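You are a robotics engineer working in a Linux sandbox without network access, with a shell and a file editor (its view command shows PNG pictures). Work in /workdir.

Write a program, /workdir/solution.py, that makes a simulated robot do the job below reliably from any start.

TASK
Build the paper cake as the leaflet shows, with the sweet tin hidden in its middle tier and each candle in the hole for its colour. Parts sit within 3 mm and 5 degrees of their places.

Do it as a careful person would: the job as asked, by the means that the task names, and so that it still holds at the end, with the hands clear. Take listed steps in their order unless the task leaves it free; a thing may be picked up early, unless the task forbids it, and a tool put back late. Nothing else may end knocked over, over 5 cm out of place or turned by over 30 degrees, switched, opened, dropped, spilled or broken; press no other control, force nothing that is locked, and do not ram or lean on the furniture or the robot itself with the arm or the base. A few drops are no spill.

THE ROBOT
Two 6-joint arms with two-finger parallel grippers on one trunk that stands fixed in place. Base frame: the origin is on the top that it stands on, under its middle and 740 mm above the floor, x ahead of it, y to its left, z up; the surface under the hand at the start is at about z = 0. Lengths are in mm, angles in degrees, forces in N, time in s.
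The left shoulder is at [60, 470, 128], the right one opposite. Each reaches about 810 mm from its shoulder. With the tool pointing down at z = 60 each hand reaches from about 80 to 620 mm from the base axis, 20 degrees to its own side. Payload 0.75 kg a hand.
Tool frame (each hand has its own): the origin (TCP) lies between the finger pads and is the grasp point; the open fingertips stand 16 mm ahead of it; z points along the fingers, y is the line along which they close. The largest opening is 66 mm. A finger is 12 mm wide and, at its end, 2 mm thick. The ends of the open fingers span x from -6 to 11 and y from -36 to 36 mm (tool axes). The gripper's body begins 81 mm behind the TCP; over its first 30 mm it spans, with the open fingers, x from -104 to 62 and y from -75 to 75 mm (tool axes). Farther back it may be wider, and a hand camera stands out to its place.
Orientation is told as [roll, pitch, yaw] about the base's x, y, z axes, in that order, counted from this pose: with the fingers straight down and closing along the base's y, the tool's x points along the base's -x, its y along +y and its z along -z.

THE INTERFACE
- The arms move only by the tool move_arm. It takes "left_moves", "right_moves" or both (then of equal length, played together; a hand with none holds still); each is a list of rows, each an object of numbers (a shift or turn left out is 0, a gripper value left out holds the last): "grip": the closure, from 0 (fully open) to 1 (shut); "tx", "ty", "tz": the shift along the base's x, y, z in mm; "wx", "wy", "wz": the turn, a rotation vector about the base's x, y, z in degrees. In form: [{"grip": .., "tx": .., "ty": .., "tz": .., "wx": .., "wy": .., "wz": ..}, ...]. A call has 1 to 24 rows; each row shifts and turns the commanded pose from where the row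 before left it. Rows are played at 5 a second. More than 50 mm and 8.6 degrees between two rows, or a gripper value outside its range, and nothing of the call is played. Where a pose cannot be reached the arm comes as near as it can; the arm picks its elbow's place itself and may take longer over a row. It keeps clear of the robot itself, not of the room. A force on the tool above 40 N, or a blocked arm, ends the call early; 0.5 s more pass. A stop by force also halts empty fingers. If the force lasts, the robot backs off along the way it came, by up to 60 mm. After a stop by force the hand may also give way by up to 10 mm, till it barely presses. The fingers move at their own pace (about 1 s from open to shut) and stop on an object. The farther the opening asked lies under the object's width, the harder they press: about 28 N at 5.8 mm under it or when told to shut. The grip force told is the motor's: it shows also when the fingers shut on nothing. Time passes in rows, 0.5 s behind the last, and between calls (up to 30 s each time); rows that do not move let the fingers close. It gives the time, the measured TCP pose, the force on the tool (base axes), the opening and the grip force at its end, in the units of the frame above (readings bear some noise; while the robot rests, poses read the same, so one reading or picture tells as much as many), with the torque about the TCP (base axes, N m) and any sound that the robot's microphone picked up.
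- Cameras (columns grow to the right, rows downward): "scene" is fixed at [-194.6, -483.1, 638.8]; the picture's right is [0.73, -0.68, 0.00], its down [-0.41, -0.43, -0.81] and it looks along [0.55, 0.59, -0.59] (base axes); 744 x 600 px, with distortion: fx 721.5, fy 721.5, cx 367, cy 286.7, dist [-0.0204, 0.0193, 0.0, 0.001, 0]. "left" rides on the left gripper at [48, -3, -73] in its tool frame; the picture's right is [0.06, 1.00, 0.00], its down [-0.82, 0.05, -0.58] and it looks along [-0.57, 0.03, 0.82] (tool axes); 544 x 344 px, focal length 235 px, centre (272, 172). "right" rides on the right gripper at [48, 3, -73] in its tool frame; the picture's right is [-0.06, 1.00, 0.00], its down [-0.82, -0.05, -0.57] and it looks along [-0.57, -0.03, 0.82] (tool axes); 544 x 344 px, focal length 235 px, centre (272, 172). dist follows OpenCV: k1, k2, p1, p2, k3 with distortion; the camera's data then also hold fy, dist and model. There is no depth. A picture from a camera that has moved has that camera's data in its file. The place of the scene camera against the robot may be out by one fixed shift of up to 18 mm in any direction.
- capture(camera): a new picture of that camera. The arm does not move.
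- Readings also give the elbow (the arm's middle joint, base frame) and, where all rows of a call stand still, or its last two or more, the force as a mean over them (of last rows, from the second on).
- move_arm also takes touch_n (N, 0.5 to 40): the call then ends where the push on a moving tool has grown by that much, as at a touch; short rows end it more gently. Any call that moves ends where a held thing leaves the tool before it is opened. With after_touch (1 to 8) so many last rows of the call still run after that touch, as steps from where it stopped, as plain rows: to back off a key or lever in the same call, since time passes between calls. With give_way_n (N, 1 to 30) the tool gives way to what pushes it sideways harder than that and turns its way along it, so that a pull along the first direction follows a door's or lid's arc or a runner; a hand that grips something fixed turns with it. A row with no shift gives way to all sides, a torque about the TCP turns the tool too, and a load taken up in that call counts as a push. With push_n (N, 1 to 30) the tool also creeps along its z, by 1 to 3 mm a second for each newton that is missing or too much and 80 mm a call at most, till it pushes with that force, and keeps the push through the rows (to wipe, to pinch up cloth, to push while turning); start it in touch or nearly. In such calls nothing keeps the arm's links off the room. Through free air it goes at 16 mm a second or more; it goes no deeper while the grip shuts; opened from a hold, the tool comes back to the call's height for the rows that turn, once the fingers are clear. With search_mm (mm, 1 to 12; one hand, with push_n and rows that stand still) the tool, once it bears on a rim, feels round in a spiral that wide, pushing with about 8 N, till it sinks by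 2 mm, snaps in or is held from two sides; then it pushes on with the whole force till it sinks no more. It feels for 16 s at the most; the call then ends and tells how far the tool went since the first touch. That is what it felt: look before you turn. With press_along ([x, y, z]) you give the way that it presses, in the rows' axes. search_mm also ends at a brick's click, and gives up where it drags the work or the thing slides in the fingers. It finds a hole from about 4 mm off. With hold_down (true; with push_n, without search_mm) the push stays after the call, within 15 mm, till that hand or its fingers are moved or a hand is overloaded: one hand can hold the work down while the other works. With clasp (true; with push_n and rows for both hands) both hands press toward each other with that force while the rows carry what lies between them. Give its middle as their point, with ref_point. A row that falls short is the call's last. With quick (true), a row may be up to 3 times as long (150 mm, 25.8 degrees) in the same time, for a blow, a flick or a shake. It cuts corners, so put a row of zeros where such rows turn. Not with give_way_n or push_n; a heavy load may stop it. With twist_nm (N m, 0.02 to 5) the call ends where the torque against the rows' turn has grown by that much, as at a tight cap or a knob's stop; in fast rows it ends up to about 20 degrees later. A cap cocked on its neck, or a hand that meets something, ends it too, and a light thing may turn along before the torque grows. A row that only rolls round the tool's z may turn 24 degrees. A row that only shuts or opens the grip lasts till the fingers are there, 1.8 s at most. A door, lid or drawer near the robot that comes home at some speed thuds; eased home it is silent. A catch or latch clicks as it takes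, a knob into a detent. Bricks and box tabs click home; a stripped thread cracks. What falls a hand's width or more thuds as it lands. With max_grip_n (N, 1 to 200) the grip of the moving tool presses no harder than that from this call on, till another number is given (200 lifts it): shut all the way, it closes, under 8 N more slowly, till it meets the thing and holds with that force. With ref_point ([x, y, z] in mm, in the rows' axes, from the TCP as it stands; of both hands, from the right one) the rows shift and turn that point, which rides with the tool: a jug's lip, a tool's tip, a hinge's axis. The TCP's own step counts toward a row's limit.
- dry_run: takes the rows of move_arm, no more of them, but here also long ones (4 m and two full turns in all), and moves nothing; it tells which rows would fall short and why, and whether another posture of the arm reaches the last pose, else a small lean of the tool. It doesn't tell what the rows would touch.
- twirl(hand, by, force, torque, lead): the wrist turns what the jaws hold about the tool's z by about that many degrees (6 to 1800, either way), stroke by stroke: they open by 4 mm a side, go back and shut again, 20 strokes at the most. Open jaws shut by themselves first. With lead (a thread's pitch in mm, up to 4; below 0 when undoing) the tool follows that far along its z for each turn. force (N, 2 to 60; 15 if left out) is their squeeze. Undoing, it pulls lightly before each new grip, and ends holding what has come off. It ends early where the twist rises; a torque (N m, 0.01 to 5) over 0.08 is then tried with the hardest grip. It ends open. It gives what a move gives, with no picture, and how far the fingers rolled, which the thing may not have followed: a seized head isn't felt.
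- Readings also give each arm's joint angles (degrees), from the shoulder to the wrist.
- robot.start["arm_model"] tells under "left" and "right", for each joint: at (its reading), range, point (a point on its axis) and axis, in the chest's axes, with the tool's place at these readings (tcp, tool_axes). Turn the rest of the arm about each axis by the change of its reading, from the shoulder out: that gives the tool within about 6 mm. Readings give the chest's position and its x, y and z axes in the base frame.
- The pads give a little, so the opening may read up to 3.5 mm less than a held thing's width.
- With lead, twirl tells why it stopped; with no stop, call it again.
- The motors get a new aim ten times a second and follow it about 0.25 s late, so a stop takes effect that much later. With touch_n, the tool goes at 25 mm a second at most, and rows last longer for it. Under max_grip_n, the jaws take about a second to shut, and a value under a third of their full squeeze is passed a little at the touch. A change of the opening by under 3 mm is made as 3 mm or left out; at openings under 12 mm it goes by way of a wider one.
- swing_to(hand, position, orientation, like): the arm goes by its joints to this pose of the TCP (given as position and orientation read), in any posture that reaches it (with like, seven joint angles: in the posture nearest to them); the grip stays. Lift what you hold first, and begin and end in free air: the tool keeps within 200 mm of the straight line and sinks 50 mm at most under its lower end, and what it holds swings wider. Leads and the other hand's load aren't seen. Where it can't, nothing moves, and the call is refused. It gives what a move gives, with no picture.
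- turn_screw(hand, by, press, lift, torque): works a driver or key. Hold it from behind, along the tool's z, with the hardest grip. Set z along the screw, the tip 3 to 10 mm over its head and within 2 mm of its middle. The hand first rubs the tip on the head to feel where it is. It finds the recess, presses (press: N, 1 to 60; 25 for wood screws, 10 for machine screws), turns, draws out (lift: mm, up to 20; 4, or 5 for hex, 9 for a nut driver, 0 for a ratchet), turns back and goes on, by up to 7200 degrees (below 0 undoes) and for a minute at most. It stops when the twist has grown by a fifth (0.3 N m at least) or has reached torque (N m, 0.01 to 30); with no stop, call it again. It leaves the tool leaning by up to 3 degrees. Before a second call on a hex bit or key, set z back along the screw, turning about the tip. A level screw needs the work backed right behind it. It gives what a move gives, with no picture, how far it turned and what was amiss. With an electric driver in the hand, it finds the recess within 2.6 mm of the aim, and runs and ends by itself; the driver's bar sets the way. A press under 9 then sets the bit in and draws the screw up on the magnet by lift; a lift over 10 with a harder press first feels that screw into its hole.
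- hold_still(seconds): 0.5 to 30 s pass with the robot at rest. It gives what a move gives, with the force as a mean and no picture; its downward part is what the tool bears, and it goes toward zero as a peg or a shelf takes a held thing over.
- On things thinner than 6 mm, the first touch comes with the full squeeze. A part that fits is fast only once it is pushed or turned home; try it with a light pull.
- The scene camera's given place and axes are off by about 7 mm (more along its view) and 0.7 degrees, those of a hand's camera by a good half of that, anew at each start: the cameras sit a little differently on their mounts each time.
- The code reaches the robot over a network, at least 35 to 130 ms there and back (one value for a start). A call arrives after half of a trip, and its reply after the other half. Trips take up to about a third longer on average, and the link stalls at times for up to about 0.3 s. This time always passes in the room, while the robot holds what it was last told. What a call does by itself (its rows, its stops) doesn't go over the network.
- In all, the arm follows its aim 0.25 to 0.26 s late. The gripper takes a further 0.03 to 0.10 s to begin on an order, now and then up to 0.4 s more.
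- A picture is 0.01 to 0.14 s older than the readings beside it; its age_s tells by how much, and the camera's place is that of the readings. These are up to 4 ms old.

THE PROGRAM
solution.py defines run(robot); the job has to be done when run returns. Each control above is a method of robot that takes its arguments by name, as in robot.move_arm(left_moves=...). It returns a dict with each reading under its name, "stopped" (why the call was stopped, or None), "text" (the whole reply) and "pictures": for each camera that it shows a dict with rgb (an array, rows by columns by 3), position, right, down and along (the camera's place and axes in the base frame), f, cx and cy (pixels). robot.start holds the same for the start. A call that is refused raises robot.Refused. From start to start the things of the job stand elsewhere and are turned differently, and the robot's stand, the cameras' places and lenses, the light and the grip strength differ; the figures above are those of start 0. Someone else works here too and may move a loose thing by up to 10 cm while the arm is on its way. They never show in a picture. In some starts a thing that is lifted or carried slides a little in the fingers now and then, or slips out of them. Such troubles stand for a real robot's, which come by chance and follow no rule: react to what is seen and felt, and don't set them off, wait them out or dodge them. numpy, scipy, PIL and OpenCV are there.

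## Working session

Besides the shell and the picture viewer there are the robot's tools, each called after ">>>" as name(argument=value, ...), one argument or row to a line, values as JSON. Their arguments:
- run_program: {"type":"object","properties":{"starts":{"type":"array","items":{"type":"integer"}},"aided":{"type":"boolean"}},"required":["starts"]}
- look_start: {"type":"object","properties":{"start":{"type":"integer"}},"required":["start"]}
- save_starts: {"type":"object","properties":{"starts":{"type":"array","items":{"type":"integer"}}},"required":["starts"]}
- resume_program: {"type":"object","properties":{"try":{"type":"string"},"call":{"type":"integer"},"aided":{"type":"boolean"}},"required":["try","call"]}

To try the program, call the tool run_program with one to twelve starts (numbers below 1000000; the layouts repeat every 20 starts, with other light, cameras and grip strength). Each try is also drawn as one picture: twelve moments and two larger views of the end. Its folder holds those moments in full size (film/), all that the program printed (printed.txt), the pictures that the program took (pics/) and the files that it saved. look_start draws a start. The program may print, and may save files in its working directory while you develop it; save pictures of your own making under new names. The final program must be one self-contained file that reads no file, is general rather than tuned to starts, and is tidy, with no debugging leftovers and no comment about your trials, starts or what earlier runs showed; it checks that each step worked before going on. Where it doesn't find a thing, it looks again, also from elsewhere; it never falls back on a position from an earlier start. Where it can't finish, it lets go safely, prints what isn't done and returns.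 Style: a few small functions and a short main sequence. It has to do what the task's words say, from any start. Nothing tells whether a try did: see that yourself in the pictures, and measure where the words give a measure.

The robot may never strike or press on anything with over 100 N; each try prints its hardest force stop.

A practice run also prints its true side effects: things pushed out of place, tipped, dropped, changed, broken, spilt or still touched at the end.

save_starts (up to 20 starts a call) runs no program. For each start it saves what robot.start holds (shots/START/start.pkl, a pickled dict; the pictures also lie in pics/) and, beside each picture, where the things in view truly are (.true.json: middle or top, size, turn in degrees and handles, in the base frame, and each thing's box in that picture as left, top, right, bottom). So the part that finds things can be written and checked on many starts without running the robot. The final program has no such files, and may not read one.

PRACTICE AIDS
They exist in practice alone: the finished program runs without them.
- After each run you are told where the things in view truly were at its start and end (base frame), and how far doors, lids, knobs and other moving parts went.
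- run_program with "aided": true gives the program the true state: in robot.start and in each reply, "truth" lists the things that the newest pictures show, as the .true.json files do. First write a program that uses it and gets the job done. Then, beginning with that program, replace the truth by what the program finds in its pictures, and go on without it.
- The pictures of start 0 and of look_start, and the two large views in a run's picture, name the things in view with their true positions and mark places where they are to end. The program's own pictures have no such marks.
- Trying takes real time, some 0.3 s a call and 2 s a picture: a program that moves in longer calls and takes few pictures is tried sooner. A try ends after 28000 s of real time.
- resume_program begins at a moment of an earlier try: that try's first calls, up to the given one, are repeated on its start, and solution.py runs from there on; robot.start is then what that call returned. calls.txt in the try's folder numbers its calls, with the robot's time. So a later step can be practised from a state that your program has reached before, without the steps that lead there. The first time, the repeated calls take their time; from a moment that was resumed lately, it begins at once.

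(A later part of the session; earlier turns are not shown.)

```bash
cd /workdir && cat src/a_geom.py src/b_parts.py src/c_vision.py
```

```text
import functools
import itertools
from collections import namedtuple

import cv2
import numpy as np
from scipy.optimize import least_squares
from scipy.sparse.csgraph import dijkstra
from scipy.spatial.distance import cdist
from scipy.spatial.transform import Rotation

norm = np.linalg.norm
UP = np.array([0.0, 0.0, 1.0])
RANDOM = np.random.default_rng(1)


class Trouble(Exception):
    """A step went wrong in a way that a fresh look may put right."""


# ---------------------------------------------------------------- poses and arm kinematics

def spin(axis, angle):
    """Rotation matrices about a coordinate axis (0, 1 or 2), one for each angle in radians."""
    i, j = (axis + 1) % 3, (axis + 2) % 3
    turn = np.zeros(np.shape(angle) + (3, 3))
    turn[..., axis, axis] = 1
    turn[..., i, i] = turn[..., j, j] = np.cos(angle)
    turn[..., j, i] = np.sin(angle)
    turn[..., i, j] = -turn[..., j, i]
    return turn


def frame(turn=np.eye(3), place=(0, 0, 0)):
    pose = np.zeros(np.broadcast_shapes(np.shape(turn)[:-2], np.shape(place)[:-1]) + (4, 4))
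    pose[..., :3, :3], pose[..., :3, 3], pose[..., 3, 3] = turn, place, 1
    return pose


def inverse(pose):
    back = np.swapaxes(pose[..., :3, :3], -1, -2)
    return frame(back, -(back @ pose[..., :3, 3:])[..., 0])


def apply(pose, points):
    return np.asarray(points, float) @ np.swapaxes(pose[..., :3, :3], -1, -2) + (
        pose[:3, 3] if pose.ndim == 2 else pose[..., None, :3, 3])


def shifted(pose, by):
    return frame(place=by) @ pose


def to_pose(six):
    """A pose from a rotation vector in degrees and a shift; to_six is the reverse."""
    return frame(Rotation.from_rotvec(six[..., :3], degrees=True).as_matrix(), six[..., 3:])


def to_six(pose):
    return np.concatenate([Rotation.from_matrix(pose[..., :3, :3]).as_rotvec(degrees=True), pose[..., :3, 3]], -1)


def tilt(pose):
    return np.degrees(np.arccos(np.clip(pose[2, 2], -1, 1)))


def level(pose):
    """A pose stood flat on the table."""
    return frame(spin(2, np.arctan2(pose[1, 0], pose[0, 0])), pose[:3, 3] * [1, 1, 0])


def note(*what):
    pass


def unit(vectors):
    return vectors / (norm(vectors, axis=-1, keepdims=True) + 1e-9)


def ramp(value, low, high):
    return np.clip((value - low) / (high - low), 0, 1)


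TOOL_DOWN = np.diag([-1.0, 1.0, -1.0])
UPPER_ARM, FOREARM, HAND = np.array([59.55, 0, 300]), 300, 200
JOINT_LOW = np.radians([-74, -80, 33, -160, 16, -160])
JOINT_HIGH = np.radians([74, 63, 165, 160, 116, 160])


def forward(joints):
    """Tool pose and elbow from the shoulder. Joints: waist, shoulder, elbow, forearm roll, wrist pitch, wrist roll."""
    q = np.moveaxis(joints, -1, 0)
    upper = spin(2, q[0]) @ spin(1, q[1])
    fore = upper @ spin(1, q[2] - np.pi / 2)
    tool = fore @ spin(0, q[3]) @ spin(1, q[4] + np.pi / 2) @ spin(2, q[5])
    elbow = upper @ UPPER_ARM
    return frame(tool, elbow + FOREARM * fore[..., 0] + HAND * tool[..., 2]), elbow


def backward(pose):
    """Joints for a tool pose, elbow up and wrist bent down. Out of reach gives a straight elbow."""
    wrist = pose[..., :3, 3] - HAND * pose[..., :3, 2]
    upper, crank = norm(UPPER_ARM), np.arctan2(UPPER_ARM[0], UPPER_ARM[2])
    bend = np.arccos(np.clip(((wrist ** 2).sum(-1) - upper ** 2 - FOREARM ** 2) / (2 * upper * FOREARM), -1, 1))
    waist = np.arctan2(wrist[..., 1], wrist[..., 0])
    lean = (np.arctan2(norm(wrist[..., :2], axis=-1), wrist[..., 2])
            - np.arctan2(FOREARM * np.sin(bend), upper + FOREARM * np.cos(bend)))
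    rest = np.swapaxes(spin(2, waist) @ spin(1, lean + bend - np.pi / 2), -1, -2) @ pose[..., :3, :3]
    return np.stack([waist, lean - crank, bend + crank, np.arctan2(rest[..., 1, 2], -rest[..., 2, 2]),
                     np.arccos(np.clip(rest[..., 0, 2], -1, 1)), np.arctan2(rest[..., 0, 1], -rest[..., 0, 0])], -1)


def leaning(heading, lean, roll=0.0):
    """Tool axes with the fingers leaning from straight down toward a heading (radians)."""
    return spin(2, heading) @ spin(1, -np.asarray(lean)) @ spin(2, roll) @ TOOL_DOWN


# ---------------------------------------------------------------- what the things look like

# Paints as (hue, hue tolerance, least saturation, most saturation); pale ones count by their brightness.
PAINTS = {
    "red": (2, 11, 0.56, 1), "orange": (25, 8, 0.72, 1), "yellow": (49, 9, 0.58, 1), "green": (115, 32, 0.3, 1),
    "blue": (224, 20, 0.36, 1), "purple": (278, 20, 0.42, 1), "pink": (340, 15, 0.28, 0.56),
    "teal": (138, 42, 0.18, 0.45), "lilac": (298, 40, 0.16, 0.36), "gold": (39, 8, 0.74, 1),
    "crimson": (353, 11, 0.55, 1), "wood": (31, 13, 0.3, 0.75), "pale": (0, 360, -1, 0.24),
}
PAINT_TABLE = np.array(list(PAINTS.values()), float)
CANDLE_PAINTS = ("red", "orange", "yellow", "green", "blue", "purple", "pink")
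SQUARE = np.array([[1, 1, 0], [-1, 1, 0], [-1, -1, 0], [1, -1, 0]], float)

Tube = namedtuple("Tube", "radius low high bore", defaults=[-1e3])
Block = namedtuple("Block", "middle half")
# The line along which the pads may bear: its lowest and highest z, the width there, its y, and the yaws that are alike.
Hold = namedtuple("Hold", "low high width offset yaws", defaults=[0, np.radians(np.arange(0, 360, 15))])
# edges: place, direction, way into the paint, normal, paint. skin: place, normal, area, paint.
Surface = namedtuple("Surface", "edges skin band", defaults=[np.zeros((0, 8)), None])


def samples(paint, points, *columns):
    columns = [np.broadcast_to(column, (len(points), np.shape(column)[-1])) for column in columns]
    return np.hstack([points, *columns, np.full((len(points), 1), list(PAINTS).index(paint))])


def spokes(count):
    return spin(2, np.arange(count) * 2 * np.pi / count)[..., 0]


def ring(radius, centre, paint, inside=True, facing=UP):
    """A round edge with the paint inside or outside it."""
    out = spokes(int(np.clip(radius * 1.5, 12, 48)))
    return Surface(samples(paint, centre + radius * out, np.cross(UP, out), -out if inside else out, facing))


def filled(edges, area, halo=0):
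    """A flat face within the edges; halo is the width of a border that has to look different."""
    points, middle, paint = edges[:, :3], edges[:, :3].mean(0), list(PAINTS)[int(edges[0, 12])]
    inner = np.vstack([middle + size * (points[first::step] - middle)
                       for size, first, step in ((0.92, 0, 2), (0.72, 1, 2), (0.4, 0, 3))])
    skin = [samples(paint, inner, edges[0, 9:12], [area / len(inner)])]
    if halo:
        skin.append(samples(paint, points - halo * edges[:, 6:9], edges[0, 9:12], [-0.6 * area / len(points)]))
    return Surface(edges, np.vstack(skin))


def disc(radius, height, paint, facing=UP, halo=0):
    return filled(ring(radius, height * UP, paint, True, facing).edges, np.pi * radius ** 2, halo)


def face(corners, paint, count, halo=0):
    """A flat face whose corners run anticlockwise; count is the number of samples on each side."""
    following = np.roll(corners, -1, 0)
    area = np.cross(corners, following).sum(0) / 2
    steps = (np.arange(count)[:, None] + 0.5) / count
    return filled(np.vstack([samples(paint, a + steps * (b - a), unit(b - a), unit(np.cross(area, b - a)), unit(area))
                             for a, b in zip(corners, following)]), norm(area), halo)


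def band(radius, low, high, paint, rims=(True, True)):
    """The side of a cylinder; rims tells whether its lower and upper ends show as edges."""
    out, few = spokes(int(np.clip(radius * 1.5, 16, 48))), spokes(int(np.clip(radius, 8, 20)))
    edges = [samples(paint, radius * out + height * UP, np.cross(UP, out), inward, out)[:len(out) * shows]
             for height, inward, shows in zip((low, high), (UP, -UP), rims)]
    heights = np.linspace(low, high, int((high - low) / 7) + 3)[1:-1]
    area = 2 * np.pi * radius * (high - low) / len(few) / len(heights)
    skin = [samples(paint, radius * few + height * UP, few, [area]) for height in heights]
    return Surface(np.vstack(edges), np.vstack(skin), (radius, low, high, paint))


def stalk(radius, length, paint):
    return band(radius, 0, length, paint, (True, False))._replace(skin=np.zeros((0, 8)))


class Shape:
    """Solids for room and sight, painted surfaces for the cameras, and the tilts (degrees) it can rest at."""

    def __init__(self, name, solids, surfaces=(), tilts=(0,), hold=None):
        self.name, self.solids, self.tilts, self.hold = name, solids, tilts, hold
        self.edges = np.vstack([surface.edges for surface in surfaces] + [np.zeros((0, 13))])
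        self.skin = np.vstack([surface.skin for surface in surfaces] + [np.zeros((0, 8))])
        self.bands = [surface.band for surface in surfaces if surface.band]
        self.hull = np.vstack([solid.middle + solid.half * np.array(list(itertools.product((-1, 0, 1), repeat=3)))
                               if isinstance(solid, Block) else
                               np.vstack([solid.radius * spokes(int(4 + solid.radius / 3)) + height * UP
                                          for height in (solid.low, (solid.low + solid.high) / 2, solid.high)])
                               for solid in solids])
        self.middle = (self.hull.min(0) + self.hull.max(0)) / 2 * UP
        self.size = norm(self.hull - self.middle, axis=1).max()

    def distance(self, points):
        """How far points in its own frame lie outside it; negative inside."""
        x, y, z = np.ascontiguousarray(points.T)
        nearest, radial = np.inf, np.sqrt(x * x + y * y)
        for solid in self.solids:
            if isinstance(solid, Block):
                past = [np.abs(values - middle) - half for values, middle, half in zip((x, y, z), *solid)]
            else:
                past = [np.maximum(radial - solid.radius, solid.bore - radial), np.maximum(solid.low - z, z - solid.high)]
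            outside = np.sqrt(sum(np.maximum(values, 0) ** 2 for values in past))
            nearest = np.minimum(nearest, outside + np.minimum(functools.reduce(np.maximum, past), 0))
        return nearest

    def outline(self, eye):
        """The edges that face an eye, with the side contours of the cylinders."""
        edges = [self.edges[(unit(eye - self.edges[:, :3]) * self.edges[:, 9:12]).sum(1) > 0.15]]
        for radius, low, high, paint in self.bands:
            if norm(eye[:2]) > 1.5 * radius and high - low > 4:
                heights = np.linspace(low, high, int((high - low) / 3) + 4)[1:-1, None]
                for side in (1, -1):
                    out = spin(2, np.arctan2(eye[1], eye[0]) + side * np.arccos(radius / norm(eye[:2])))[:, 0]
                    edges.append(samples(paint, radius * out + heights * UP, UP, -out, out))
        return np.vstack(edges)


def tray(name, inner_parts):
    """Things stand in it, so only its border counts: wood inside and none outside."""
    rims = [Block((0, y, 7), (130, 2, 7.5)) for y in (-113, 113)] + [Block((x, 0, 7), (2, 115, 7.5)) for x in (-128, 128)]
    edges = face(SQUARE * [130, 115, 0] + 14 * UP, "wood", 20).edges
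    border = [samples("wood", edges[::2, :3] + inward * edges[::2, 6:9], UP, [np.sign(inward)]) for inward in (-25, -8, 4, 16)]
    return Shape(name, [Block((0, 0, 4), (130, 115, 4))] + rims + inner_parts, [Surface(edges, np.vstack(border[::-1]))])


def candle(paint):
    """Its foot may be sunk in a hole, so only its edges count there."""
    beyond = band(5.7, 64, 80, paint).skin * [1, 1, 1, 1, 1, 1, -0.5, 1]
    return Shape(paint + " candle", [Tube(5.7, 0, 62), Tube(2.5, 62, 76)],
                 [band(5.7, 0, 62, paint)._replace(skin=band(5.7, 14, 62, paint).skin), disc(5.7, 62, paint),
                  Surface(ring(5.7, 0 * UP, paint, True, -UP).edges, beyond),
                  band(2.2, 64, 72, "gold", (False, False))._replace(band=None)], (0, 90), Hold(2, 62, 11))


def star():
    corners = np.array([(10.5 if k % 2 else 24) * way for k, way in enumerate(spokes(10)[:, [1, 2, 0]])]) + 50 * UP
    front, back = corners + [0, 4, 0], corners - [0, 4, 0]
    rim = [face(np.array([front[k], front[k - 1], back[k - 1], back[k]]), "gold", 2) for k in range(10)]
    return Shape("star", [Tube(3, 0, 40), Block((0, 0, 52), (23, 4, 22))],
                 [face(front, "gold", 4), face(back[::-1], "gold", 4), stalk(2.9, 32, "wood")] + rim,
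                 (0, 90), Hold(43, 62, 8, 0, np.radians([0, 180])))


BOARD_TOP, TIER_TOP, BOSS_TOP = 12.0, 60.2, 68.0
CANDLE_HOLES = {paint: spin(2, np.radians(210 - 40 * k)) @ [66, 0, TIER_TOP] for k, paint in enumerate(CANDLE_PAINTS)}
ROSE_HOLES = 80 * SQUARE + BOARD_TOP * UP
CAKE = Shape("cake base", [Block((0, 0, 6), (100, 100, 6)), Tube(80, BOARD_TOP, TIER_TOP), Tube(43.5, TIER_TOP, BOSS_TOP)],
             [ring(79.9, TIER_TOP * UP, "pale"), face(100.2 * SQUARE + BOARD_TOP * UP, "pale", 14)]
             + [ring(radius, hole, paint, radius > 10) for paint, hole in CANDLE_HOLES.items() for radius in (11.9, 6.0)]
             + [ring(3.9, hole, "pale", False) for hole in ROSE_HOLES])
TIN = Shape("sweet tin", [Tube(21, 0, 13), Tube(22, 13, 18)],
            [band(21, 1.3, 13, "red", (True, False)), band(22, 13.5, 17.4, "red", (False, False)),
             Surface(ring(21.7, 17.9 * UP, "red").edges, disc(22, 18, "red").skin[:16]), disc(21, 0, "red", -UP)],
            (0, 90, 180), Hold(1, 17, 43.5))
DRUM = Shape("drum", [Tube(47, 0, 42, 44)],
             [band(47.4, 2.6, 25, "teal", (True, False)), ring(47.3, 42 * UP, "pale"), ring(44, 42 * UP, "pale", False)],
             (0, 90, 180), Hold(2, 42, 3, 45.5))
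LID = Shape("lid", [Tube(43.5, 0, 6), Tube(49, 6, 10), Tube(16.2, 10, 24)],
            [disc(49.2, 10, "pale", halo=6), ring(16.3, 24.2 * UP, "pale")], (0, 20), Hold(10, 24, 34))
TOP_TIER = Shape("top tier", [Tube(27, 0, 38)],
                 [band(27, 2.8, 23, "lilac", (True, False)), disc(27.1, 38, "pale"), ring(3.1, 38 * UP, "pale", False)],
                 (0, 90, 180), Hold(2, 38, 54))
STAR = star()
CANDLES = {paint: candle(paint) for paint in CANDLE_PAINTS}
ROSE = Shape("rose", [Tube(3.7, 0, 8.3), Tube(13.2, 8.3, 10), Tube(12, 10, 22)],
             [band(11.8, 10, 22, "crimson"), disc(12, 22.2, "crimson"), band(12.8, 8.3, 9.3, "green", (True, False)),
              disc(12.8, 8.3, "green", -UP), stalk(3.7, 8.3, "green")],
             (0, 41, 65, 90, 135, 180), Hold(8.5, 24.3, 26))
TRAY = tray("tray", [Block((0, 0, 7), (2.5, 115, 7.5))])
RACK_TRAY = tray("rack tray", [Block((x, 0, 11), (12, 100, 11)) for x in (-85.5, 0, 85.5)])
BACK_WALL = Shape("room kept for the leaflet", [Block((0, 6, 151), (450, 6, 150))])
TRUNK = Shape("trunk", [Tube(70, 0, 100), Tube(45, 100, 800)])


class Thing:
    """A shape and where it is: in the room, or riding on a hand or on the cake."""

    def __init__(self, shape, pose=None):
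        self.shape, self.carrier, self.local = shape, None, pose

    @property
    def pose(self):
        return self.local if self.carrier is None else self.carrier.pose @ self.local

    def put(self, pose, carrier=None):
        self.carrier, self.local = carrier, pose if carrier is None else inverse(carrier.pose) @ pose

    @property
    def middle(self):
        return apply(self.pose, self.shape.middle)


def distance(things, points, most):
    """How far each point is from the nearest of the things, up to most."""
    flat = points.reshape(-1, 3)
    gaps, squares = np.full(len(flat), float(most)), np.einsum("ij,ij->i", flat, flat)
    for thing in things:
        middle = thing.middle
        near = np.flatnonzero(squares - flat @ (2 * middle) < (thing.shape.size + most) ** 2 - middle @ middle)
        if len(near):
            gaps[near] = np.minimum(gaps[near], thing.shape.distance(apply(inverse(thing.pose), flat[near])))
    return gaps.reshape(points.shape[:-1])


def hidden(things, points, eyes, start=1.5):
    """Whether the things stand between each point and its eye."""
    ray = eyes - points
    reach = np.minimum(start + np.cumsum(np.minimum(np.arange(40), 8.0)), norm(ray, axis=-1, keepdims=True))
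    return distance(things, points[..., None, :] + reach[..., None] * unit(ray)[..., None, :], 0).min(-1) < -0.4


# ---------------------------------------------------------------- seeing

def likeness(rgb, paints):
    """How much each colour looks like a paint (rows of PAINT_TABLE), from 0 to 1."""
    hue, saturation, value = np.moveaxis(cv2.cvtColor(np.maximum(rgb, 1e-3), cv2.COLOR_RGB2HSV), -1, 0)
    middle, tolerance, least, most = np.moveaxis(np.asarray(paints, np.float32), -1, 0)
    off = np.abs((hue - middle + 180) % 360 - 180)
    return (ramp(off, 1.5 * tolerance, 0.7 * tolerance) * ramp(saturation, least - np.clip(0.35 * least, 0.01, 0.12), least + 0.03)
            * ramp(saturation, most + 0.1, most) * np.where(least < 0, ramp(value, 0.15, 1), ramp(value, 0.04, 0.1)))


# A finger's sections in the tool frame: z, least and most x, inner and outer y from half the opening.
FINGER = np.array([[16, -5, 5, 0, 2], [0, -11, 11, 1, 10], [-20, -21, 18, 4, 19], [-45, -32, 27, 7, 26],
                   [-58, -28, 27, 7, 29]])


class Picture:
    """A hand camera's picture. Its place follows the arm's calibration as that gets better."""

    def __init__(self, arm, shot):
        self.arm, self.joints, self.correction = arm, arm.read, np.eye(4)
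        self.hands = {hand: hand.pose for hand in (arm, arm.other)}
        self.focal, self.centre = shot["f"], np.array([shot["cx"], shot["cy"]])
        self.rgb = cv2.GaussianBlur(shot["rgb"].astype(np.float32) / 255, (0, 0), 0.6)
        self.size = np.array(self.rgb.shape[1::-1])
        self.fingers = self.finger_mask()
        self.maps = {}

    def finger_mask(self):
        mask = np.zeros(self.rgb.shape[:2], np.uint8)
        for side in (1, -1):
            corners = [[x, side * (self.arm.opening / 2 + y), row[0]] for row in FINGER for x in row[1:3] for y in row[3:]]
            pixels = self.pixels(apply(inverse(self.camera) @ self.arm.pose, corners))
            cv2.fillConvexPoly(mask, cv2.convexHull(pixels.astype(np.int32)), 1)
        return cv2.dilate(mask, np.ones((5, 5), np.uint8)) > 0

    @property
    def camera(self):
        return self.correction @ self.arm.camera(self.joints)

    def pixels(self, seen):
        return seen[..., :2] / np.maximum(seen[..., 2:], 1) * self.focal + self.centre

    def look_up(self, pixels):
        """Array indices of pixels, and whether they show the room rather than a finger or nothing."""
        inside = ((pixels > 3) & (pixels < self.size - 4)).all(-1)
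        whole = np.where(inside[..., None], pixels + 0.5, 0).astype(int)
        index = whole[..., 1], whole[..., 0]
        return index, inside & ~self.fingers[index]

    def painted(self, points, paint):
        """The likeness to a paint where points show, and whether they show."""
        if paint not in self.maps:
            self.maps[paint] = (255 * likeness(self.rgb, PAINTS[paint])).astype(np.uint8)
        index, shown = self.look_up(self.pixels(apply(inverse(self.camera), points)))
        return self.maps[paint][index] * shown / np.float32(255), shown

    def match(self, thing, reach, others):
        """Seeks a thing's edges near their places. Rows: point, plane it has to lie in (scaled to pixels), found."""
        camera, pose = self.camera, thing.pose
        edges = thing.shape.outline(apply(inverse(pose), camera[:3, 3]))
        to_camera = inverse(camera) @ pose
        seen = apply(to_camera, edges[:, :3])
        keep = self.look_up(self.pixels(seen))[1] & (seen[:, 2] > 30)
        keep[keep] = ~hidden(others, apply(pose, edges[keep, :3]), camera[:3, 3])
        edges, seen = edges[keep], seen[keep]
        if not len(edges):
            return np.zeros((0, 8))
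        start = self.pixels(seen)
        along, inward = (self.pixels(seen + 0.1 * edges[:, k:k + 3] @ to_camera[:3, :3].T) - start for k in (3, 6))
        out = unit(along)[:, ::-1] * [1, -1]
        out *= -np.sign((out * inward).sum(1, keepdims=True))
        found, good = self.step_edges(start, out, edges[:, 12].astype(int), reach)
        plane = np.c_[out * self.focal, -((found - self.centre) * out).sum(1)] / seen[:, 2:] @ camera[:3, :3].T
        return np.c_[apply(pose, edges[:, :3]), plane, plane @ camera[:3, 3], good]

    def step_edges(self, start, out, paints, reach):
        """Where each paint ends on a line through start, to a fraction of a pixel, and whether it does."""
        steps = np.arange(-reach - 2.5, reach + 2.6, 0.5)
        line = (start[:, None] + steps[:, None] * out[:, None]).astype(np.float32)
        colours = cv2.remap(self.rgb, line[..., 0], line[..., 1], cv2.INTER_CUBIC, borderMode=cv2.BORDER_REPLICATE)
        painted = likeness(colours, PAINT_TABLE[paints, None])
        contrast = norm(colours[:, 5:-3] - colours[:, 3:-5], axis=2)
        inner, outer, steps = painted[:, :-8], painted[:, 8:], steps[4:-4]
        peak = (contrast[:, 1:-1] >= contrast[:, :-2]) & (contrast[:, 1:-1] >= contrast[:, 2:])
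        score = (contrast * np.maximum(inner - 0.75 * outer, 0) * np.exp(-0.5 * (steps / reach) ** 2))[:, 1:-1] * peak
        row, best = np.arange(len(start)), score.argmax(1) + 1
        before, top, after = (contrast[row, best + k] for k in (-1, 0, 1))
        offset = steps[best] + 0.25 * np.clip((after - before) / np.maximum(2 * top - before - after, 1e-5), -1, 1)
        found = start + offset[:, None] * out
        return found, (score.max(1) > 0.003) & (top > 0.02) & (inner[row, best] > 0.25) & self.look_up(found)[1]


Fit = namedtuple("Fit", "pose information share count")


def fit(thing, pictures, room, doubt, reaches=(6, 3, 2), axes=None, start=None):
    """Lays the edges of a thing, and of what rides on it, onto the pictures.

    doubt tells how far it may be out: three turns and three shifts in the frame axes (its own if left out).
    """
    given, prior = thing.local, 1 / np.square(doubt)
    first = thing.pose if start is None else start
    origin = first if axes is None else axes
    group = [thing] + [other for other in room if other.carrier is thing]
    others = [other for other in set(room) | {thing} if other.shape is not STAR or thing.shape is not STAR]
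    change = np.eye(4)
    for reach in reaches:
        thing.put(origin @ change @ inverse(origin) @ first, thing.carrier)
        rows = np.vstack([picture.match(member, reach, others) for picture in pictures for member in group])
        points, planes, levels = np.split(rows[rows[:, 7] > 0, :7], [3, 6], axis=1)
        points = apply(inverse(origin @ change), points)
        for scale in np.maximum(reach * np.array([0.5, 0.3, 0.2, 0.2]), 0.4):
            miss = (apply(origin @ change, points) * planes).sum(1) - levels[:, 0]
            local = planes @ (origin @ change)[:3, :3]
            slope = np.c_[np.radians(np.cross(points, local)), local]
            weighted = slope.T / (1 + (miss / scale) ** 2) / 0.5 ** 2
            information = weighted @ slope
            pull = weighted @ miss + prior * to_six(change)
            change = change @ to_pose(-np.linalg.solve(information + np.diag(prior), pull))
    thing.local = given
    count = int((np.abs(miss) < 0.9).sum())
    return Fit(origin @ change @ inverse(origin) @ first, information, count / max(len(rows), 1), count)


def cover(shape, poses, pictures):
    """How well the shape's painted skin covers that paint in the pictures, for each pose: at best about 1."""
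    skin, total = shape.skin, 0
    points, normals = apply(poses, skin[:, :3]), skin[:, 3:6] @ np.swapaxes(poses[:, :3, :3], 1, 2)
    for picture in pictures:
        weights = np.maximum((unit(picture.camera[:3, 3] - points) * normals).sum(-1), 0) * skin[:, 6]
        for paint in set(skin[:, 7]):
            own = skin[:, 7] == paint
            painted, shown = picture.painted(points[:, own], list(PAINTS)[int(paint)])
            total = total + ((painted - 0.4) * shown * weights[:, own]).sum(1)
    return total / (0.15 * np.maximum(skin[:, 6], 0).sum() * len(pictures))


def guess_cake(picture):
    """The likeliest poses of the cake, from where its coloured flowers show on the plane of its top."""
    cell, margin = 3, 26
    xs, ys = np.arange(60, 720, cell), np.arange(-420, 420, cell)
    plane = np.stack(np.broadcast_arrays(xs[:, None], ys, TIER_TOP), -1)
    spots = {}
    for paint in CANDLE_PAINTS:
        narrow, wide = (cv2.GaussianBlur(picture.painted(plane, paint)[0], (0, 0), width / cell) for width in (7, 18))
        spots[paint] = np.sqrt(np.maximum(narrow - wide, 0))
    guesses = []
    for yaw in np.radians(np.arange(0, 360, 5)):
        score = 0
        for paint, hole in CANDLE_HOLES.items():
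            i, j = np.round(spin(2, yaw)[:2] @ hole / cell).astype(int) + margin
            score = score + spots[paint][i:i + len(xs) - 2 * margin, j:j + len(ys) - 2 * margin]
        i, j = np.unravel_index(score.argmax(), score.shape)
        guesses.append((score[i, j], yaw, xs[i + margin], ys[j + margin]))
    return [frame(spin(2, yaw), [x, y, 0]) for _, yaw, x, y in sorted(guesses, reverse=True)[:3]]


def likely_places(shape, pictures, others, count):
    """Where on the table the pictures agree in showing the shape's paints."""
    cell, width = 4, max(7.0, 0.45 * np.ptp(shape.hull[:, 0]))
    xs, ys = np.arange(20, 700, cell), np.arange(-640, 640, cell)
    main = shape.skin[(shape.skin[:, 7] == shape.skin[0, 7]) & (shape.skin[:, 6] > 0)]
    places = []
    for height in {6 + main[:, 2].mean(), 12}:
        plane = np.stack(np.broadcast_arrays(xs[:, None], ys, height), -1)
        votes, views = 0, 1
        for picture in pictures:
            nearness = np.minimum(300 / norm(plane - picture.camera[:3, 3], axis=-1), 1.5) ** 2
            painted, shown = picture.painted(plane, list(PAINTS)[int(main[0, 7])])
            votes, views = votes + painted * nearness, views + shown * nearness
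        votes = np.where(distance(others, plane, 1) > 0, votes / views, 0)
        narrow, wide = (cv2.GaussianBlur(votes, (0, 0), size * width / cell) for size in (1, 2.5))
        peaks = (narrow - wide >= cv2.dilate(narrow - wide, np.ones((9, 9)))) & (narrow - wide > 0.004)
        places += zip((narrow - wide)[peaks], map(tuple, plane[peaks]))
    kept = []
    for _, place in sorted(places, reverse=True):
        if all(norm(np.subtract(place, other)[:2]) > 1.5 * width for other in kept):
            kept.append(place)
    return np.array(kept[:count])


def resting(shape, values):
    """Poses from rows of the middle's x and y, the support's height, yaw and tilt (degrees)."""
    turn = spin(2, np.radians(values[:, 3])) @ spin(0, np.radians(values[:, 4]))
    return frame(turn, np.c_[values[:, :2] - (turn @ shape.middle)[:, :2],
                             values[:, 2] - (turn[:, 2] @ shape.hull.T).min(1)])


def evolve(shape, place, pictures, tilts):
    """The resting pose near a place that covers the paint best."""
    loose, level, spread = len(shape.tilts) > 1, max(place[2] - shape.middle[2], 0), 3 + 0.2 * shape.size
    values = np.c_[RANDOM.normal(place[:2], spread, (400, 2)), RANDOM.choice([0, 8, level], 400) * loose,
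                   RANDOM.uniform(0, 360, 400), RANDOM.choice(tilts, 400)]
    for size in 0.72 ** np.arange(9):
        best = values[np.argsort(-cover(shape, resting(shape, values), pictures))[:10]]
        steps = size * np.array([spread, spread, 6 * loose, 35, 14 * (len(tilts) > 1)]) * RANDOM.normal(size=(110, 5))
        values = np.vstack([best, np.repeat(best, 11, 0) + steps * (RANDOM.random((110, 5)) < 0.6)])
        values[:, 2] = np.maximum(values[:, 2], -3)
    return resting(shape, best[:1])[0]


def showing(point, pictures, others, count=5):
    """The nearest pictures with a clear view of a point."""
    clear = [picture for picture in pictures if picture.painted(point, "pale")[1]
             and not hidden(others, point, picture.camera[:3, 3], 12)]
    clear.sort(key=lambda picture: norm(picture.camera[:3, 3] - point))
    return [picture for picture in clear if picture.arm is clear[0].arm][:count]


Find = namedtuple("Find", "score pose covered share")


def assess(shape, pose, pictures, room):
    """Refines a guessed pose and tells how well the pictures bear it out."""
    doubt = [6, 6, 10, 5, 5, 5] if len(shape.tilts) > 1 else [0.3, 0.3, 5, 10, 10, 2]
    fitted = fit(Thing(shape, pose), pictures, room, doubt, (8, 4, 2), frame(place=apply(pose, shape.middle)))
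    covered = cover(shape, fitted.pose[None], pictures)[0]
    return Find(fitted.share * np.clip(covered, 0, 1), fitted.pose, covered, fitted.share)


def identify(shape, place, pictures, room):
    """The best account of a shape near a place, standing upright or lying in any way."""
    return max((assess(shape, evolve(shape, place, pictures, tilts), pictures, room) for tilts in ((0,), shape.tilts)),
               key=lambda find: find.score)


def recognise(shape, pictures, room):
    """Things of this shape that the pictures show and the room does not yet hold, the surest first."""
    others = [other for other in room if other.shape not in (TRAY, RACK_TRAY)]
    found = []
    for place in likely_places(shape, pictures, others, 6):
        views = showing(place, pictures, others, int(4 + shape.size / 20))
        if len(views) > 1:
            found.append(identify(shape, place, views, room))
    return sorted((find for find in found if distance(others, apply(find.pose, [shape.middle]), 9)[0] > 4),
                  key=lambda find: -find.score)
```

```bash
cd /workdir && cat src/d_arm.py src/e_room.py src/f_calib.py
```

```text
# ---------------------------------------------------------------- an arm

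DEAD_BAND = np.radians([0.27, 0.62, 0.36, 0.12, 0.07, 0.27])  # how far friction holds each joint back
WIDEST, GRIP_FORCE = 66.0, 18
# Balls that fill the hand, in the tool frame: x, y, z, radius. A finger's y counts from half the opening.
FINGER_BALLS = np.array([[x, radius, z, radius] for z, radius, xs in (
    (14.5, 1.5, (-3.5, 3.5)), (8, 2.7, (-5, 5)), (0, 4.7, (-6.5, 6.5)), (-10, 7, (-9, 7)), (-22, 9.5, (-13, 9)),
    (-35, 11.5, (-17, 12)), (-48, 13, (-20, 14)), (-66, 14, (-15, 6))) for x in xs])
HAND_BALLS = np.array([[x, y, -87, 15] for x in (-20, 9) for y in range(-66, 67, 22)] + [
    [52, 0, -82, 13], [32, 0, -88, 8], [-18, 0, -115, 32], [-58, 0, -120, 20], [-84, 8, -116, 25], [-84, -8, -116, 25],
    [0, 0, -160, 42], [0, 0, -200, 42]], float)


class Arm:
    """One arm. Its joints truly stand a fixed offset from their readings; poses here are true ones."""

    def __init__(self, robot, side):
        self.robot, self.side, self.other = robot, side, None
        self.shoulder = np.array(robot.start["arm_model"][side]["point"][1]) + robot.start["chest position"]
        self.errors = np.zeros(18)  # six joint offsets, then how the camera and the shoulder sit (see to_pose)
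        self.take_readings(robot.start)
        shot = robot.start["pictures"][side]
        axes = Rotation.from_matrix(np.array([shot["right"], shot["down"], shot["along"]]).T).as_matrix()
        self.mount = inverse(self.pose) @ frame(axes, shot["position"])
        self.lead = np.zeros(6)  # how far the command runs ahead of each joint to overcome its friction

    def take_readings(self, reply):
        turn = Rotation.from_euler("xyz", reply[self.side + "_orientation"], degrees=True).as_matrix()
        self.read = backward(frame(turn @ TOOL_DOWN, reply[self.side + "_position"] - self.shoulder))
        self.opening = reply[self.side + "_opening"]

    @property
    def joints(self):
        return self.read + np.radians(self.errors[:6])

    @property
    def base(self):
        return shifted(to_pose(self.errors[12:]), self.shoulder)

    @property
    def pose(self):
        return self.tool(self.joints)

    def tool(self, joints):
        return self.base @ forward(joints)[0]

    def solve(self, poses):
        return backward(inverse(self.base) @ poses)

    def camera(self, read, errors=None):
        errors = self.errors if errors is None else errors
        tool = to_pose(errors[12:]) @ forward(read + np.radians(errors[:6]))[0]
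        return shifted(tool @ to_pose(errors[6:12]) @ self.mount, self.shoulder)

    def reaches(self, joints, margin=0.0):
        read = joints - np.radians(self.errors[:6])
        return ((read > JOINT_LOW + margin) & (read < JOINT_HIGH - margin)).all(-1)

    def look(self):
        return Picture(self, self.robot.capture(camera=self.side)["pictures"][self.side])

    def body(self, joints, opening, load=np.zeros((0, 3))):
        """Centres and radii of balls that fill the hand, points that it carries, and the arm, for rows of joints."""
        finger = FINGER_BALLS + [0, opening / 2, 0, 0]
        hand = np.vstack([finger, finger * [1, -1, 1, 1], HAND_BALLS, np.c_[load, np.zeros(len(load))]])
        tool, elbow = forward(joints)
        along = np.linspace(0.15, 1, 6)[:, None]
        forearm = (1 - along) * apply(tool, [[0, 0, -HAND]]) + along * elbow[:, None]
        crank = spin(2, joints[:, 0]) @ spin(1, joints[:, 1]) @ (UPPER_ARM * UP)
        centres = np.concatenate([apply(tool, hand[:, :3]), forearm, crank[:, None], 0.7 * crank[:, None]], 1)
        return apply(self.base, centres), np.r_[hand[:, 3], [42] * 8]

    def balls(self):
        centres, radii = self.body(self.joints[None], self.opening)
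        return centres[0], radii

    def command(self, aimed):
        """The pose to ask for to get these readings, allowing for friction and for how far gravity bends each joint."""
        tool, elbow = forward(aimed)
        out = spin(2, aimed[0])[:, 0]
        wrist, hand = tool[:3, 3] - HAND * tool[:3, 2], tool[:3, 3] - 110 * tool[:3, 2]
        roll_axis = unit(wrist - elbow)
        twist = np.cross(UP, hand - wrist)
        sag = [0, out @ (3.0 * elbow + 0.7 * wrist + 1.3 * hand), out @ (0.7 * wrist + 1.3 * hand - 2.0 * elbow),
               9 * twist @ roll_axis, 3 * twist @ unit(np.cross(roll_axis, tool[:3, 2])), 0]
        return forward(aimed + self.lead - np.radians(sag) / 1000)[0]

    def play(self, path):
        """Follows joint positions, one a row."""
        aimed = self.read
        for part in np.array_split(np.vstack([path, path[-1:]]) - np.radians(self.errors[:6]), 1 + len(path) // 24):
            poses = [self.command(aimed)]
            for target in part:
                moves = np.abs(target - aimed) > 1e-4
                self.lead = np.where(moves, np.sign(target - aimed) * DEAD_BAND, self.lead)
                aimed = np.where(moves, target, aimed)
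                poses.append(self.command(aimed))
            poses = np.array(poses)
            self.send(np.c_[np.diff(poses[:, :3, 3], axis=0), to_six(poses[1:] @ inverse(poses[:-1]))[:, :3]])
            if strides(forward(np.array([aimed, self.read]))[0])[0] > 30:
                raise Trouble(f"the {self.side} arm fell short")

    def send(self, rows, keys=("tx", "ty", "tz", "wx", "wy", "wz"), **options):
        reply = self.robot.move_arm(**{self.side + "_moves": [dict(zip(keys, map(float, row))) for row in rows]}, **options)
        idle = self.other.read
        self.take_readings(reply)
        self.other.take_readings(reply)
        self.other.lead = np.clip(self.other.lead + idle - self.other.read, -DEAD_BAND, DEAD_BAND)
        if reply["stopped"]:
            self.lead = np.zeros(6)
            raise Trouble(f"the {self.side} arm stopped: {reply['stopped']}")

    def follow(self, path, speeds):
        """Plays a finely sampled path at so many mm a row, easing in and out."""
        gone = np.r_[0, np.cumsum(strides(self.tool(path)) + 1e-6)]
        speeds = np.minimum(speeds, np.minimum(4 + 0.9 * gone, 1.5 + 1.2 * (gone[-1] - gone)))
        speeds = (speeds + 0.7 * np.abs(gone - gone[:, None])).min(1)
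        time = np.r_[0, np.cumsum(np.diff(gone) / speeds[1:])]
        marks = np.linspace(0, time[-1], int(time[-1]) + 2)[1:]
        self.play(np.stack([np.interp(marks, time, column) for column in path.T], 1))

    def line(self, pose, speed=5):
        """Moves the tool straight to a pose."""
        self.follow(self.solve(self.pose @ to_pose(to_six(inverse(self.pose) @ pose) * np.linspace(0, 1, 30)[:, None])), speed)

    def shift(self, steps):
        """Plain shifts, one a row. Nothing is allowed for, so the same shifts lag in the same way each time."""
        for change in np.diff(self.solve(shifted(self.pose, np.cumsum([0 * UP, *steps], 0))), axis=0):
            self.lead = np.clip(self.lead + change, -DEAD_BAND, DEAD_BAND)
        self.send([*steps, 0 * UP])

    def line_up(self, point, place, within):
        """Brings a point on the tool to a place by coming down on it again and again, less the miss.

        Each round backs the three big joints right through their friction, so that all rounds end alike.
        """
        rates = (self.solve(shifted(self.pose, np.eye(3))) - self.joints).T[:3]
        ways = np.array([np.copysign(1, self.lead[0]), 1, 1])
        back = np.linalg.solve(rates, -ways * np.maximum(2.6 * DEAD_BAND[:3] + 8 * ways * rates[:, 2], 0))
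        miss = apply(self.pose, point) - place
        for gain in (0.7, 1, 0.7, 0.6, 0.6, 0.6, 0.6):
            self.shift([8 * UP + back - gain * miss, 0 * UP, -0.6 * back, -0.4 * back, *descent(8)])
            miss = apply(self.pose, point) - place
            note("miss", miss)
            if norm(miss * [1, 1, 0.15]) < within:
                break
            miss[2] *= gain > 0.6 or miss[2] < 0

    def lower(self, point, height, most_lag):
        """Sinks till a point on the tool is at a height or is held up. Returns how far it has stayed behind."""
        lag = 0
        while apply(self.pose, point)[2] > height and lag < most_lag:
            before = apply(self.pose, point)
            step = np.clip(before[2] - height + 0.5, 1.5, 2 * most_lag - lag)
            self.shift(descent(step))
            lag = max(lag + step + apply(self.pose, point)[2] - before[2], 0)
            note("lower", step, lag, apply(self.pose, point) - before)
        return lag

    def open_to(self, width, **options):
        self.send([[np.clip(1 - width / WIDEST, 0, 1)]], ["grip"], **options)

    def grasp(self):
        """Shuts the fingers and waits till they have stopped."""
        for _ in range(6):
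            before = self.opening
            self.open_to(0, max_grip_n=GRIP_FORCE)
            if before - self.opening < 0.3:
                break


def descent(by):
    """Steps down that slow toward the end."""
    steps = np.minimum(1.5 + 0.5 * np.arange(20), 4)
    steps = steps[:1 + np.searchsorted(steps.cumsum(), by)][::-1]
    return -(steps * by / steps.sum())[:, None] * UP


def strides(poses):
    """The length of each step along poses, a degree counting as 5 mm."""
    steps = inverse(poses[..., :-1, :, :]) @ poses[..., 1:, :, :]
    angle = np.arccos(np.clip((np.trace(steps, axis1=-2, axis2=-1) - 2) / 2, -1, 1))
    return np.maximum(norm(steps[..., :3, 3], axis=-1), 5 * np.degrees(angle))


# ---------------------------------------------------------------- moving through the room

HOVER = 45  # how far a hand comes down and goes up in a straight line


class Room:
    """The two arms and all that is known to stand on the table."""

    def __init__(self, robot):
        self.arms = Arm(robot, "left"), Arm(robot, "right")
        self.arms[0].other, self.arms[1].other = self.arms[::-1]
        self.things = [Thing(TRUNK, np.eye(4))]
        self.floor = 100.0  # free moves stay above this height; it is lowered once the table has been surveyed
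        self.pictures, self.cake = [], Thing(CAKE, frame(place=[350, 0, 0]))

    def load(self, arm):
        return next((thing for thing in self.things if thing.carrier is arm), None)

    def all(self, shape):
        return [thing for thing in self.things if thing.shape is shape]

    def without(self, thing):
        return [other for other in self.things if other is not thing]

    def gaps(self, arm, joints, opening, things, alone=False):
        """The free room around each ball of an arm and its load, up to 35 mm, for rows of joints."""
        load = self.load(arm)
        carried = apply(load.local, load.shape.hull) if load in things else np.zeros((0, 3))
        centres, radii = arm.body(joints, opening, carried)
        x, y, z = np.moveaxis(centres, -1, 0)
        gaps = np.min([distance([thing for thing in things if thing is not load], centres, 80),
                       z - self.floor * (not alone), 590 - np.abs(y), 660 - x, x + 160], 0)
        if not alone:
            balls, sizes = arm.other.balls()
            if self.load(arm.other):
                balls, sizes = np.vstack([balls, balls - HOVER * UP]), np.tile(sizes, 2)
            near = ((centres > balls.min(0) - 150) & (centres < balls.max(0) + 150)).all(-1)
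            gaps[near] = np.minimum(gaps[near], (cdist(centres[near], balls) - sizes - 15).min(1))
        return np.minimum(gaps - radii, 35)

    def ways_out(self, arm, joints):
        """Postures above and behind a posture."""
        pose = arm.tool(joints)
        back = unit((arm.shoulder - pose[:3, 3]) * [1, 1, 0])
        shifts = np.array([40 * UP, 90 * UP, 160 * UP, 60 * UP + 40 * back, 120 * UP + 70 * back, 180 * UP + 130 * back,
                           -70 * pose[:3, 2]])
        ways = arm.solve(shifted(pose, shifts))
        return ways[arm.reaches(ways)]

    def travel(self, arm, goal):
        """Takes an arm to a posture by the roomiest short way, slowly where things are near."""
        nodes = np.vstack([arm.joints, goal, self.ways_out(arm, arm.joints), self.ways_out(arm, goal), parked(arm)])
        pairs = np.triu_indices(len(nodes), 1)
        counts = 10 + (np.abs(nodes[pairs[0]] - nodes[pairs[1]]) @ [14, 14, 10, 6, 6, 3]).astype(int)
        paths = np.vstack([np.linspace(nodes[a], nodes[b], count) for a, b, count in zip(*pairs, counts)])
        gaps = self.gaps(arm, paths, arm.opening, self.things).min(1)
        steps = np.r_[strides(arm.tool(paths)), 0]
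        steps[counts.cumsum() - 1] = 0
        worst = gaps - 0.3 * np.minimum(steps, 40) - min(gaps[0] - 3, gaps[counts[0] - 1] - 3, 0)
        costs = np.zeros((len(nodes), len(nodes)))
        costs[pairs] = 15 + np.add.reduceat(steps * (1 + (12 / np.maximum(worst, 0.1)) ** 3), counts.cumsum() - counts)
        total, before = dijkstra(costs, False, 1, True)
        if total[0] > 1e6:
            raise Trouble(f"no free way for the {arm.side} arm")
        route = [0]
        while route[-1] != 1:
            route.append(before[route[-1]])
        path = np.vstack([np.linspace(nodes[a], nodes[b], 40) for a, b in zip(route, route[1:])])
        gaps = self.gaps(arm, path, arm.opening, self.things).min(1)
        arm.follow(path, np.clip(0.9 * gaps, 5, 29))

    def park(self, arm):
        if np.abs(arm.joints - parked(arm)).max() > 0.1:
            self.travel(arm, parked(arm))

    def vantages(self, arm, point, span, ignore=None):
        """Postures with a clear look at a point from about span away, and the direction of each look."""
        count = 4000
        heading = np.arctan2(*(point - arm.shoulder)[1::-1])
        turns = leaning(heading + RANDOM.uniform(-1.9, 1.9, count), RANDOM.uniform(-0.2, 1.2, count),
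                        RANDOM.vonmises(0, 0.8, count))
        camera = to_pose(arm.errors[6:12]) @ arm.mount
        looks = turns @ camera[:3, :3] @ unit(np.array([0, -0.24, 1]))
        eyes = point - looks * span * RANDOM.uniform(0.85, 1.25, (count, 1))
        joints = arm.solve(frame(turns, eyes - turns @ camera[:3, 3]))
        keep = arm.reaches(joints, 0.03) & (looks[:, 2] < -0.3)
        keep[keep] = ~hidden(self.without(ignore), point, eyes[keep], 8)
        balls, radii = arm.other.balls()
        before = np.clip((point - balls) @ looks.T, 0, span)
        keep &= (norm((point - balls)[:, None] - before[..., None] * looks, axis=-1).T > radii).all(1)
        keep[keep] = self.gaps(arm, joints[keep], WIDEST, self.things).min(1) > 20
        return joints[keep], looks[keep]

    def view(self, arm, point, span, count, ignore=None, steep=0.7, unlike=np.zeros((0, 3))):
        """Pictures of a point along lines that cross each other, and the directions in unlike, at wide angles."""
        if not self.load(arm.other):
            self.park(arm.other)
        for further in (1, 1.3, 1.7, 2.2):
            joints, looks = self.vantages(arm, point, span * further, ignore)
            if len(joints) > 15:
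                break
        pictures = []
        for _ in range(count if len(joints) else 0):
            crossing = norm(np.cross(looks[:, None], unlike), axis=-1).min(1, initial=0.9)
            best = np.argmax(2 * crossing - np.abs(looks[:, 2] + steep) - 0.1 * norm(joints - arm.joints, axis=1))
            self.travel(arm, joints[best])
            if arm.opening < WIDEST - 3:
                arm.open_to(WIDEST)
            pictures.append(arm.look())
            unlike = np.vstack([unlike, looks[best]])
        return pictures

    def nearer_arm(self, point):
        return min(self.arms, key=lambda arm: norm(arm.shoulder - point))


def parked(arm):
    side = np.sign(arm.shoulder[1])
    return arm.solve(frame(leaning(-0.4 * side, 0), arm.shoulder + [250, -70 * side, 140]))


# ---------------------------------------------------------------- calibration on the cake

Sighting = namedtuple("Sighting", "arm joints cake_in_camera weight")
ERROR_DOUBT = np.array([2.0, 1.0, 1.0, 3.0, 3.0, 3.0, 0.3, 0.3, 0.3, 5.0, 4.0, 5.5, 0.4, 0.4, 0.01, 2.5, 2.5, 1.5])


def sight_cake(room, picture):
    """The cake's pose as this one picture shows it, or None."""
    best = max((fit(room.cake, [picture], room.things, [4, 4, 4, 15, 15, 15], (12, 8, 4, 2, 2), start=guess)
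                for guess in guess_cake(picture)), key=lambda found: found.count)
    note("sight", room.cake, best)
    if best.count < 60 or best.share < 0.5:
        return None
    spread = 2 * np.linalg.inv(best.information + 1e-3 * np.eye(6)) + np.diag([0.03] * 3 + [0.15] * 3) ** 2
    return Sighting(picture.arm, picture.joints, inverse(picture.camera) @ best.pose,
                    np.linalg.cholesky(np.linalg.inv(spread)).T)


def calibrate(arms, sightings, cake):
    """Fits both arms' errors and the cake's place to the sightings. Returns its pose and how many do not fit."""
    def cake_at(values):
        return frame(spin(2, np.radians(values[0])), [*values[1:], 0])

    def misses(values):
        found = np.zeros((len(sightings), 6))
        for k, (arm, rows, joints, seen) in enumerate(groups):
            if rows:
                found[rows] = to_six(inverse(cake_at(values[36:])) @ arm.camera(joints, values[18 * k:18 * k + 18]) @ seen)
        return (weights @ found[..., None])[..., 0]

    groups = []
    for arm in arms:
        rows = [k for k, sighting in enumerate(sightings) if sighting.arm is arm]
        groups.append((arm, rows, np.array([sightings[k].joints for k in rows]),
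                       np.array([sightings[k].cake_in_camera for k in rows])))
    weights = np.array([sighting.weight for sighting in sightings])
    values = np.r_[arms[0].errors, arms[1].errors, np.degrees(np.arctan2(cake[1, 0], cake[0, 0])), cake[:2, 3]]
    prior = 1 / np.r_[ERROR_DOUBT, ERROR_DOUBT, 1e4, 1e4, 1e4] ** 2
    for scale in (1000, 30, 5, 4, 4):
        miss = misses(values)
        slope = np.stack([(misses(values + 1e-3 * step) - miss).ravel() / 1e-3 for step in np.eye(39)], 1)
        weighted = slope.T / np.repeat(1 + (miss ** 2).sum(1) / scale ** 2, 6)
        values = values - np.linalg.solve(weighted @ slope + np.diag(prior), weighted @ miss.ravel() + prior * values)
    arms[0].errors, arms[1].errors = values[:18], values[18:36]
    return cake_at(values[36:]), int((norm(miss, axis=1) > 15).sum())


def find_cake(room):
    """The cake's pose, as a free hand sees it from high above the middle of the table."""
    for x, y in ((350, 0), (250, 100), (450, -100), (250, -100), (450, 100)):
        for arm in [arm for arm in room.arms if not room.load(arm)]:
            room.park(arm.other)
            for picture in room.view(arm, np.array([x, y, 50.0]), 330, 1):
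                sighting = sight_cake(room, picture)
                if sighting:
                    return level(picture.camera @ sighting.cake_in_camera)
    raise Trouble("the cake base is nowhere to be seen")


def follow_cake(room, pictures):
    """Corrects the cake's pose by the pictures, or finds it anew if it has been moved."""
    seen = max((fit(room.cake, [picture], room.things, [0.01, 0.01, 1, 3, 3, 0.01], (8, 4, 2)) for picture in pictures),
               key=lambda found: found.count)
    note("cake", room.cake, seen)
    if seen.share < 0.3:
        room.cake.put(find_cake(room))
        raise Trouble("the cake base had moved")
    room.cake.put(seen.pose)


def learn_arms(room):
    """Fits the arms' errors to looks at the cake from unlike postures. False if the cake moved meanwhile."""
    sightings, room.pictures = [], []
    for arm in room.arms:
        arm.errors = np.zeros(18)
    room.cake.put(find_cake(room))
    for arm, count in zip(room.arms * 2, (5, 10, 5)):
        room.park(arm.other)
        postures, _ = room.vantages(arm, room.cake.middle + 15 * UP, 230, room.cake)
        enough = len(sightings) + count
        for _ in range(count + 5):
            visited = np.array([arm.read] + [picture.joints for picture in room.pictures if picture.arm is arm])
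            room.travel(arm, postures[norm((postures[:, None] - visited) * [4, 2, 2, 2, 2, 0.6], axis=2).min(1).argmax()])
            room.pictures.append(arm.look())
            sighting = sight_cake(room, room.pictures[-1])
            if sighting:
                sightings.append(sighting)
                pose, misfits = calibrate(room.arms, sightings, room.cake.pose)
                if misfits > 2:
                    return False
                room.cake.put(pose)
            if len(sightings) == enough:
                break
    return len(sightings) > 15
```

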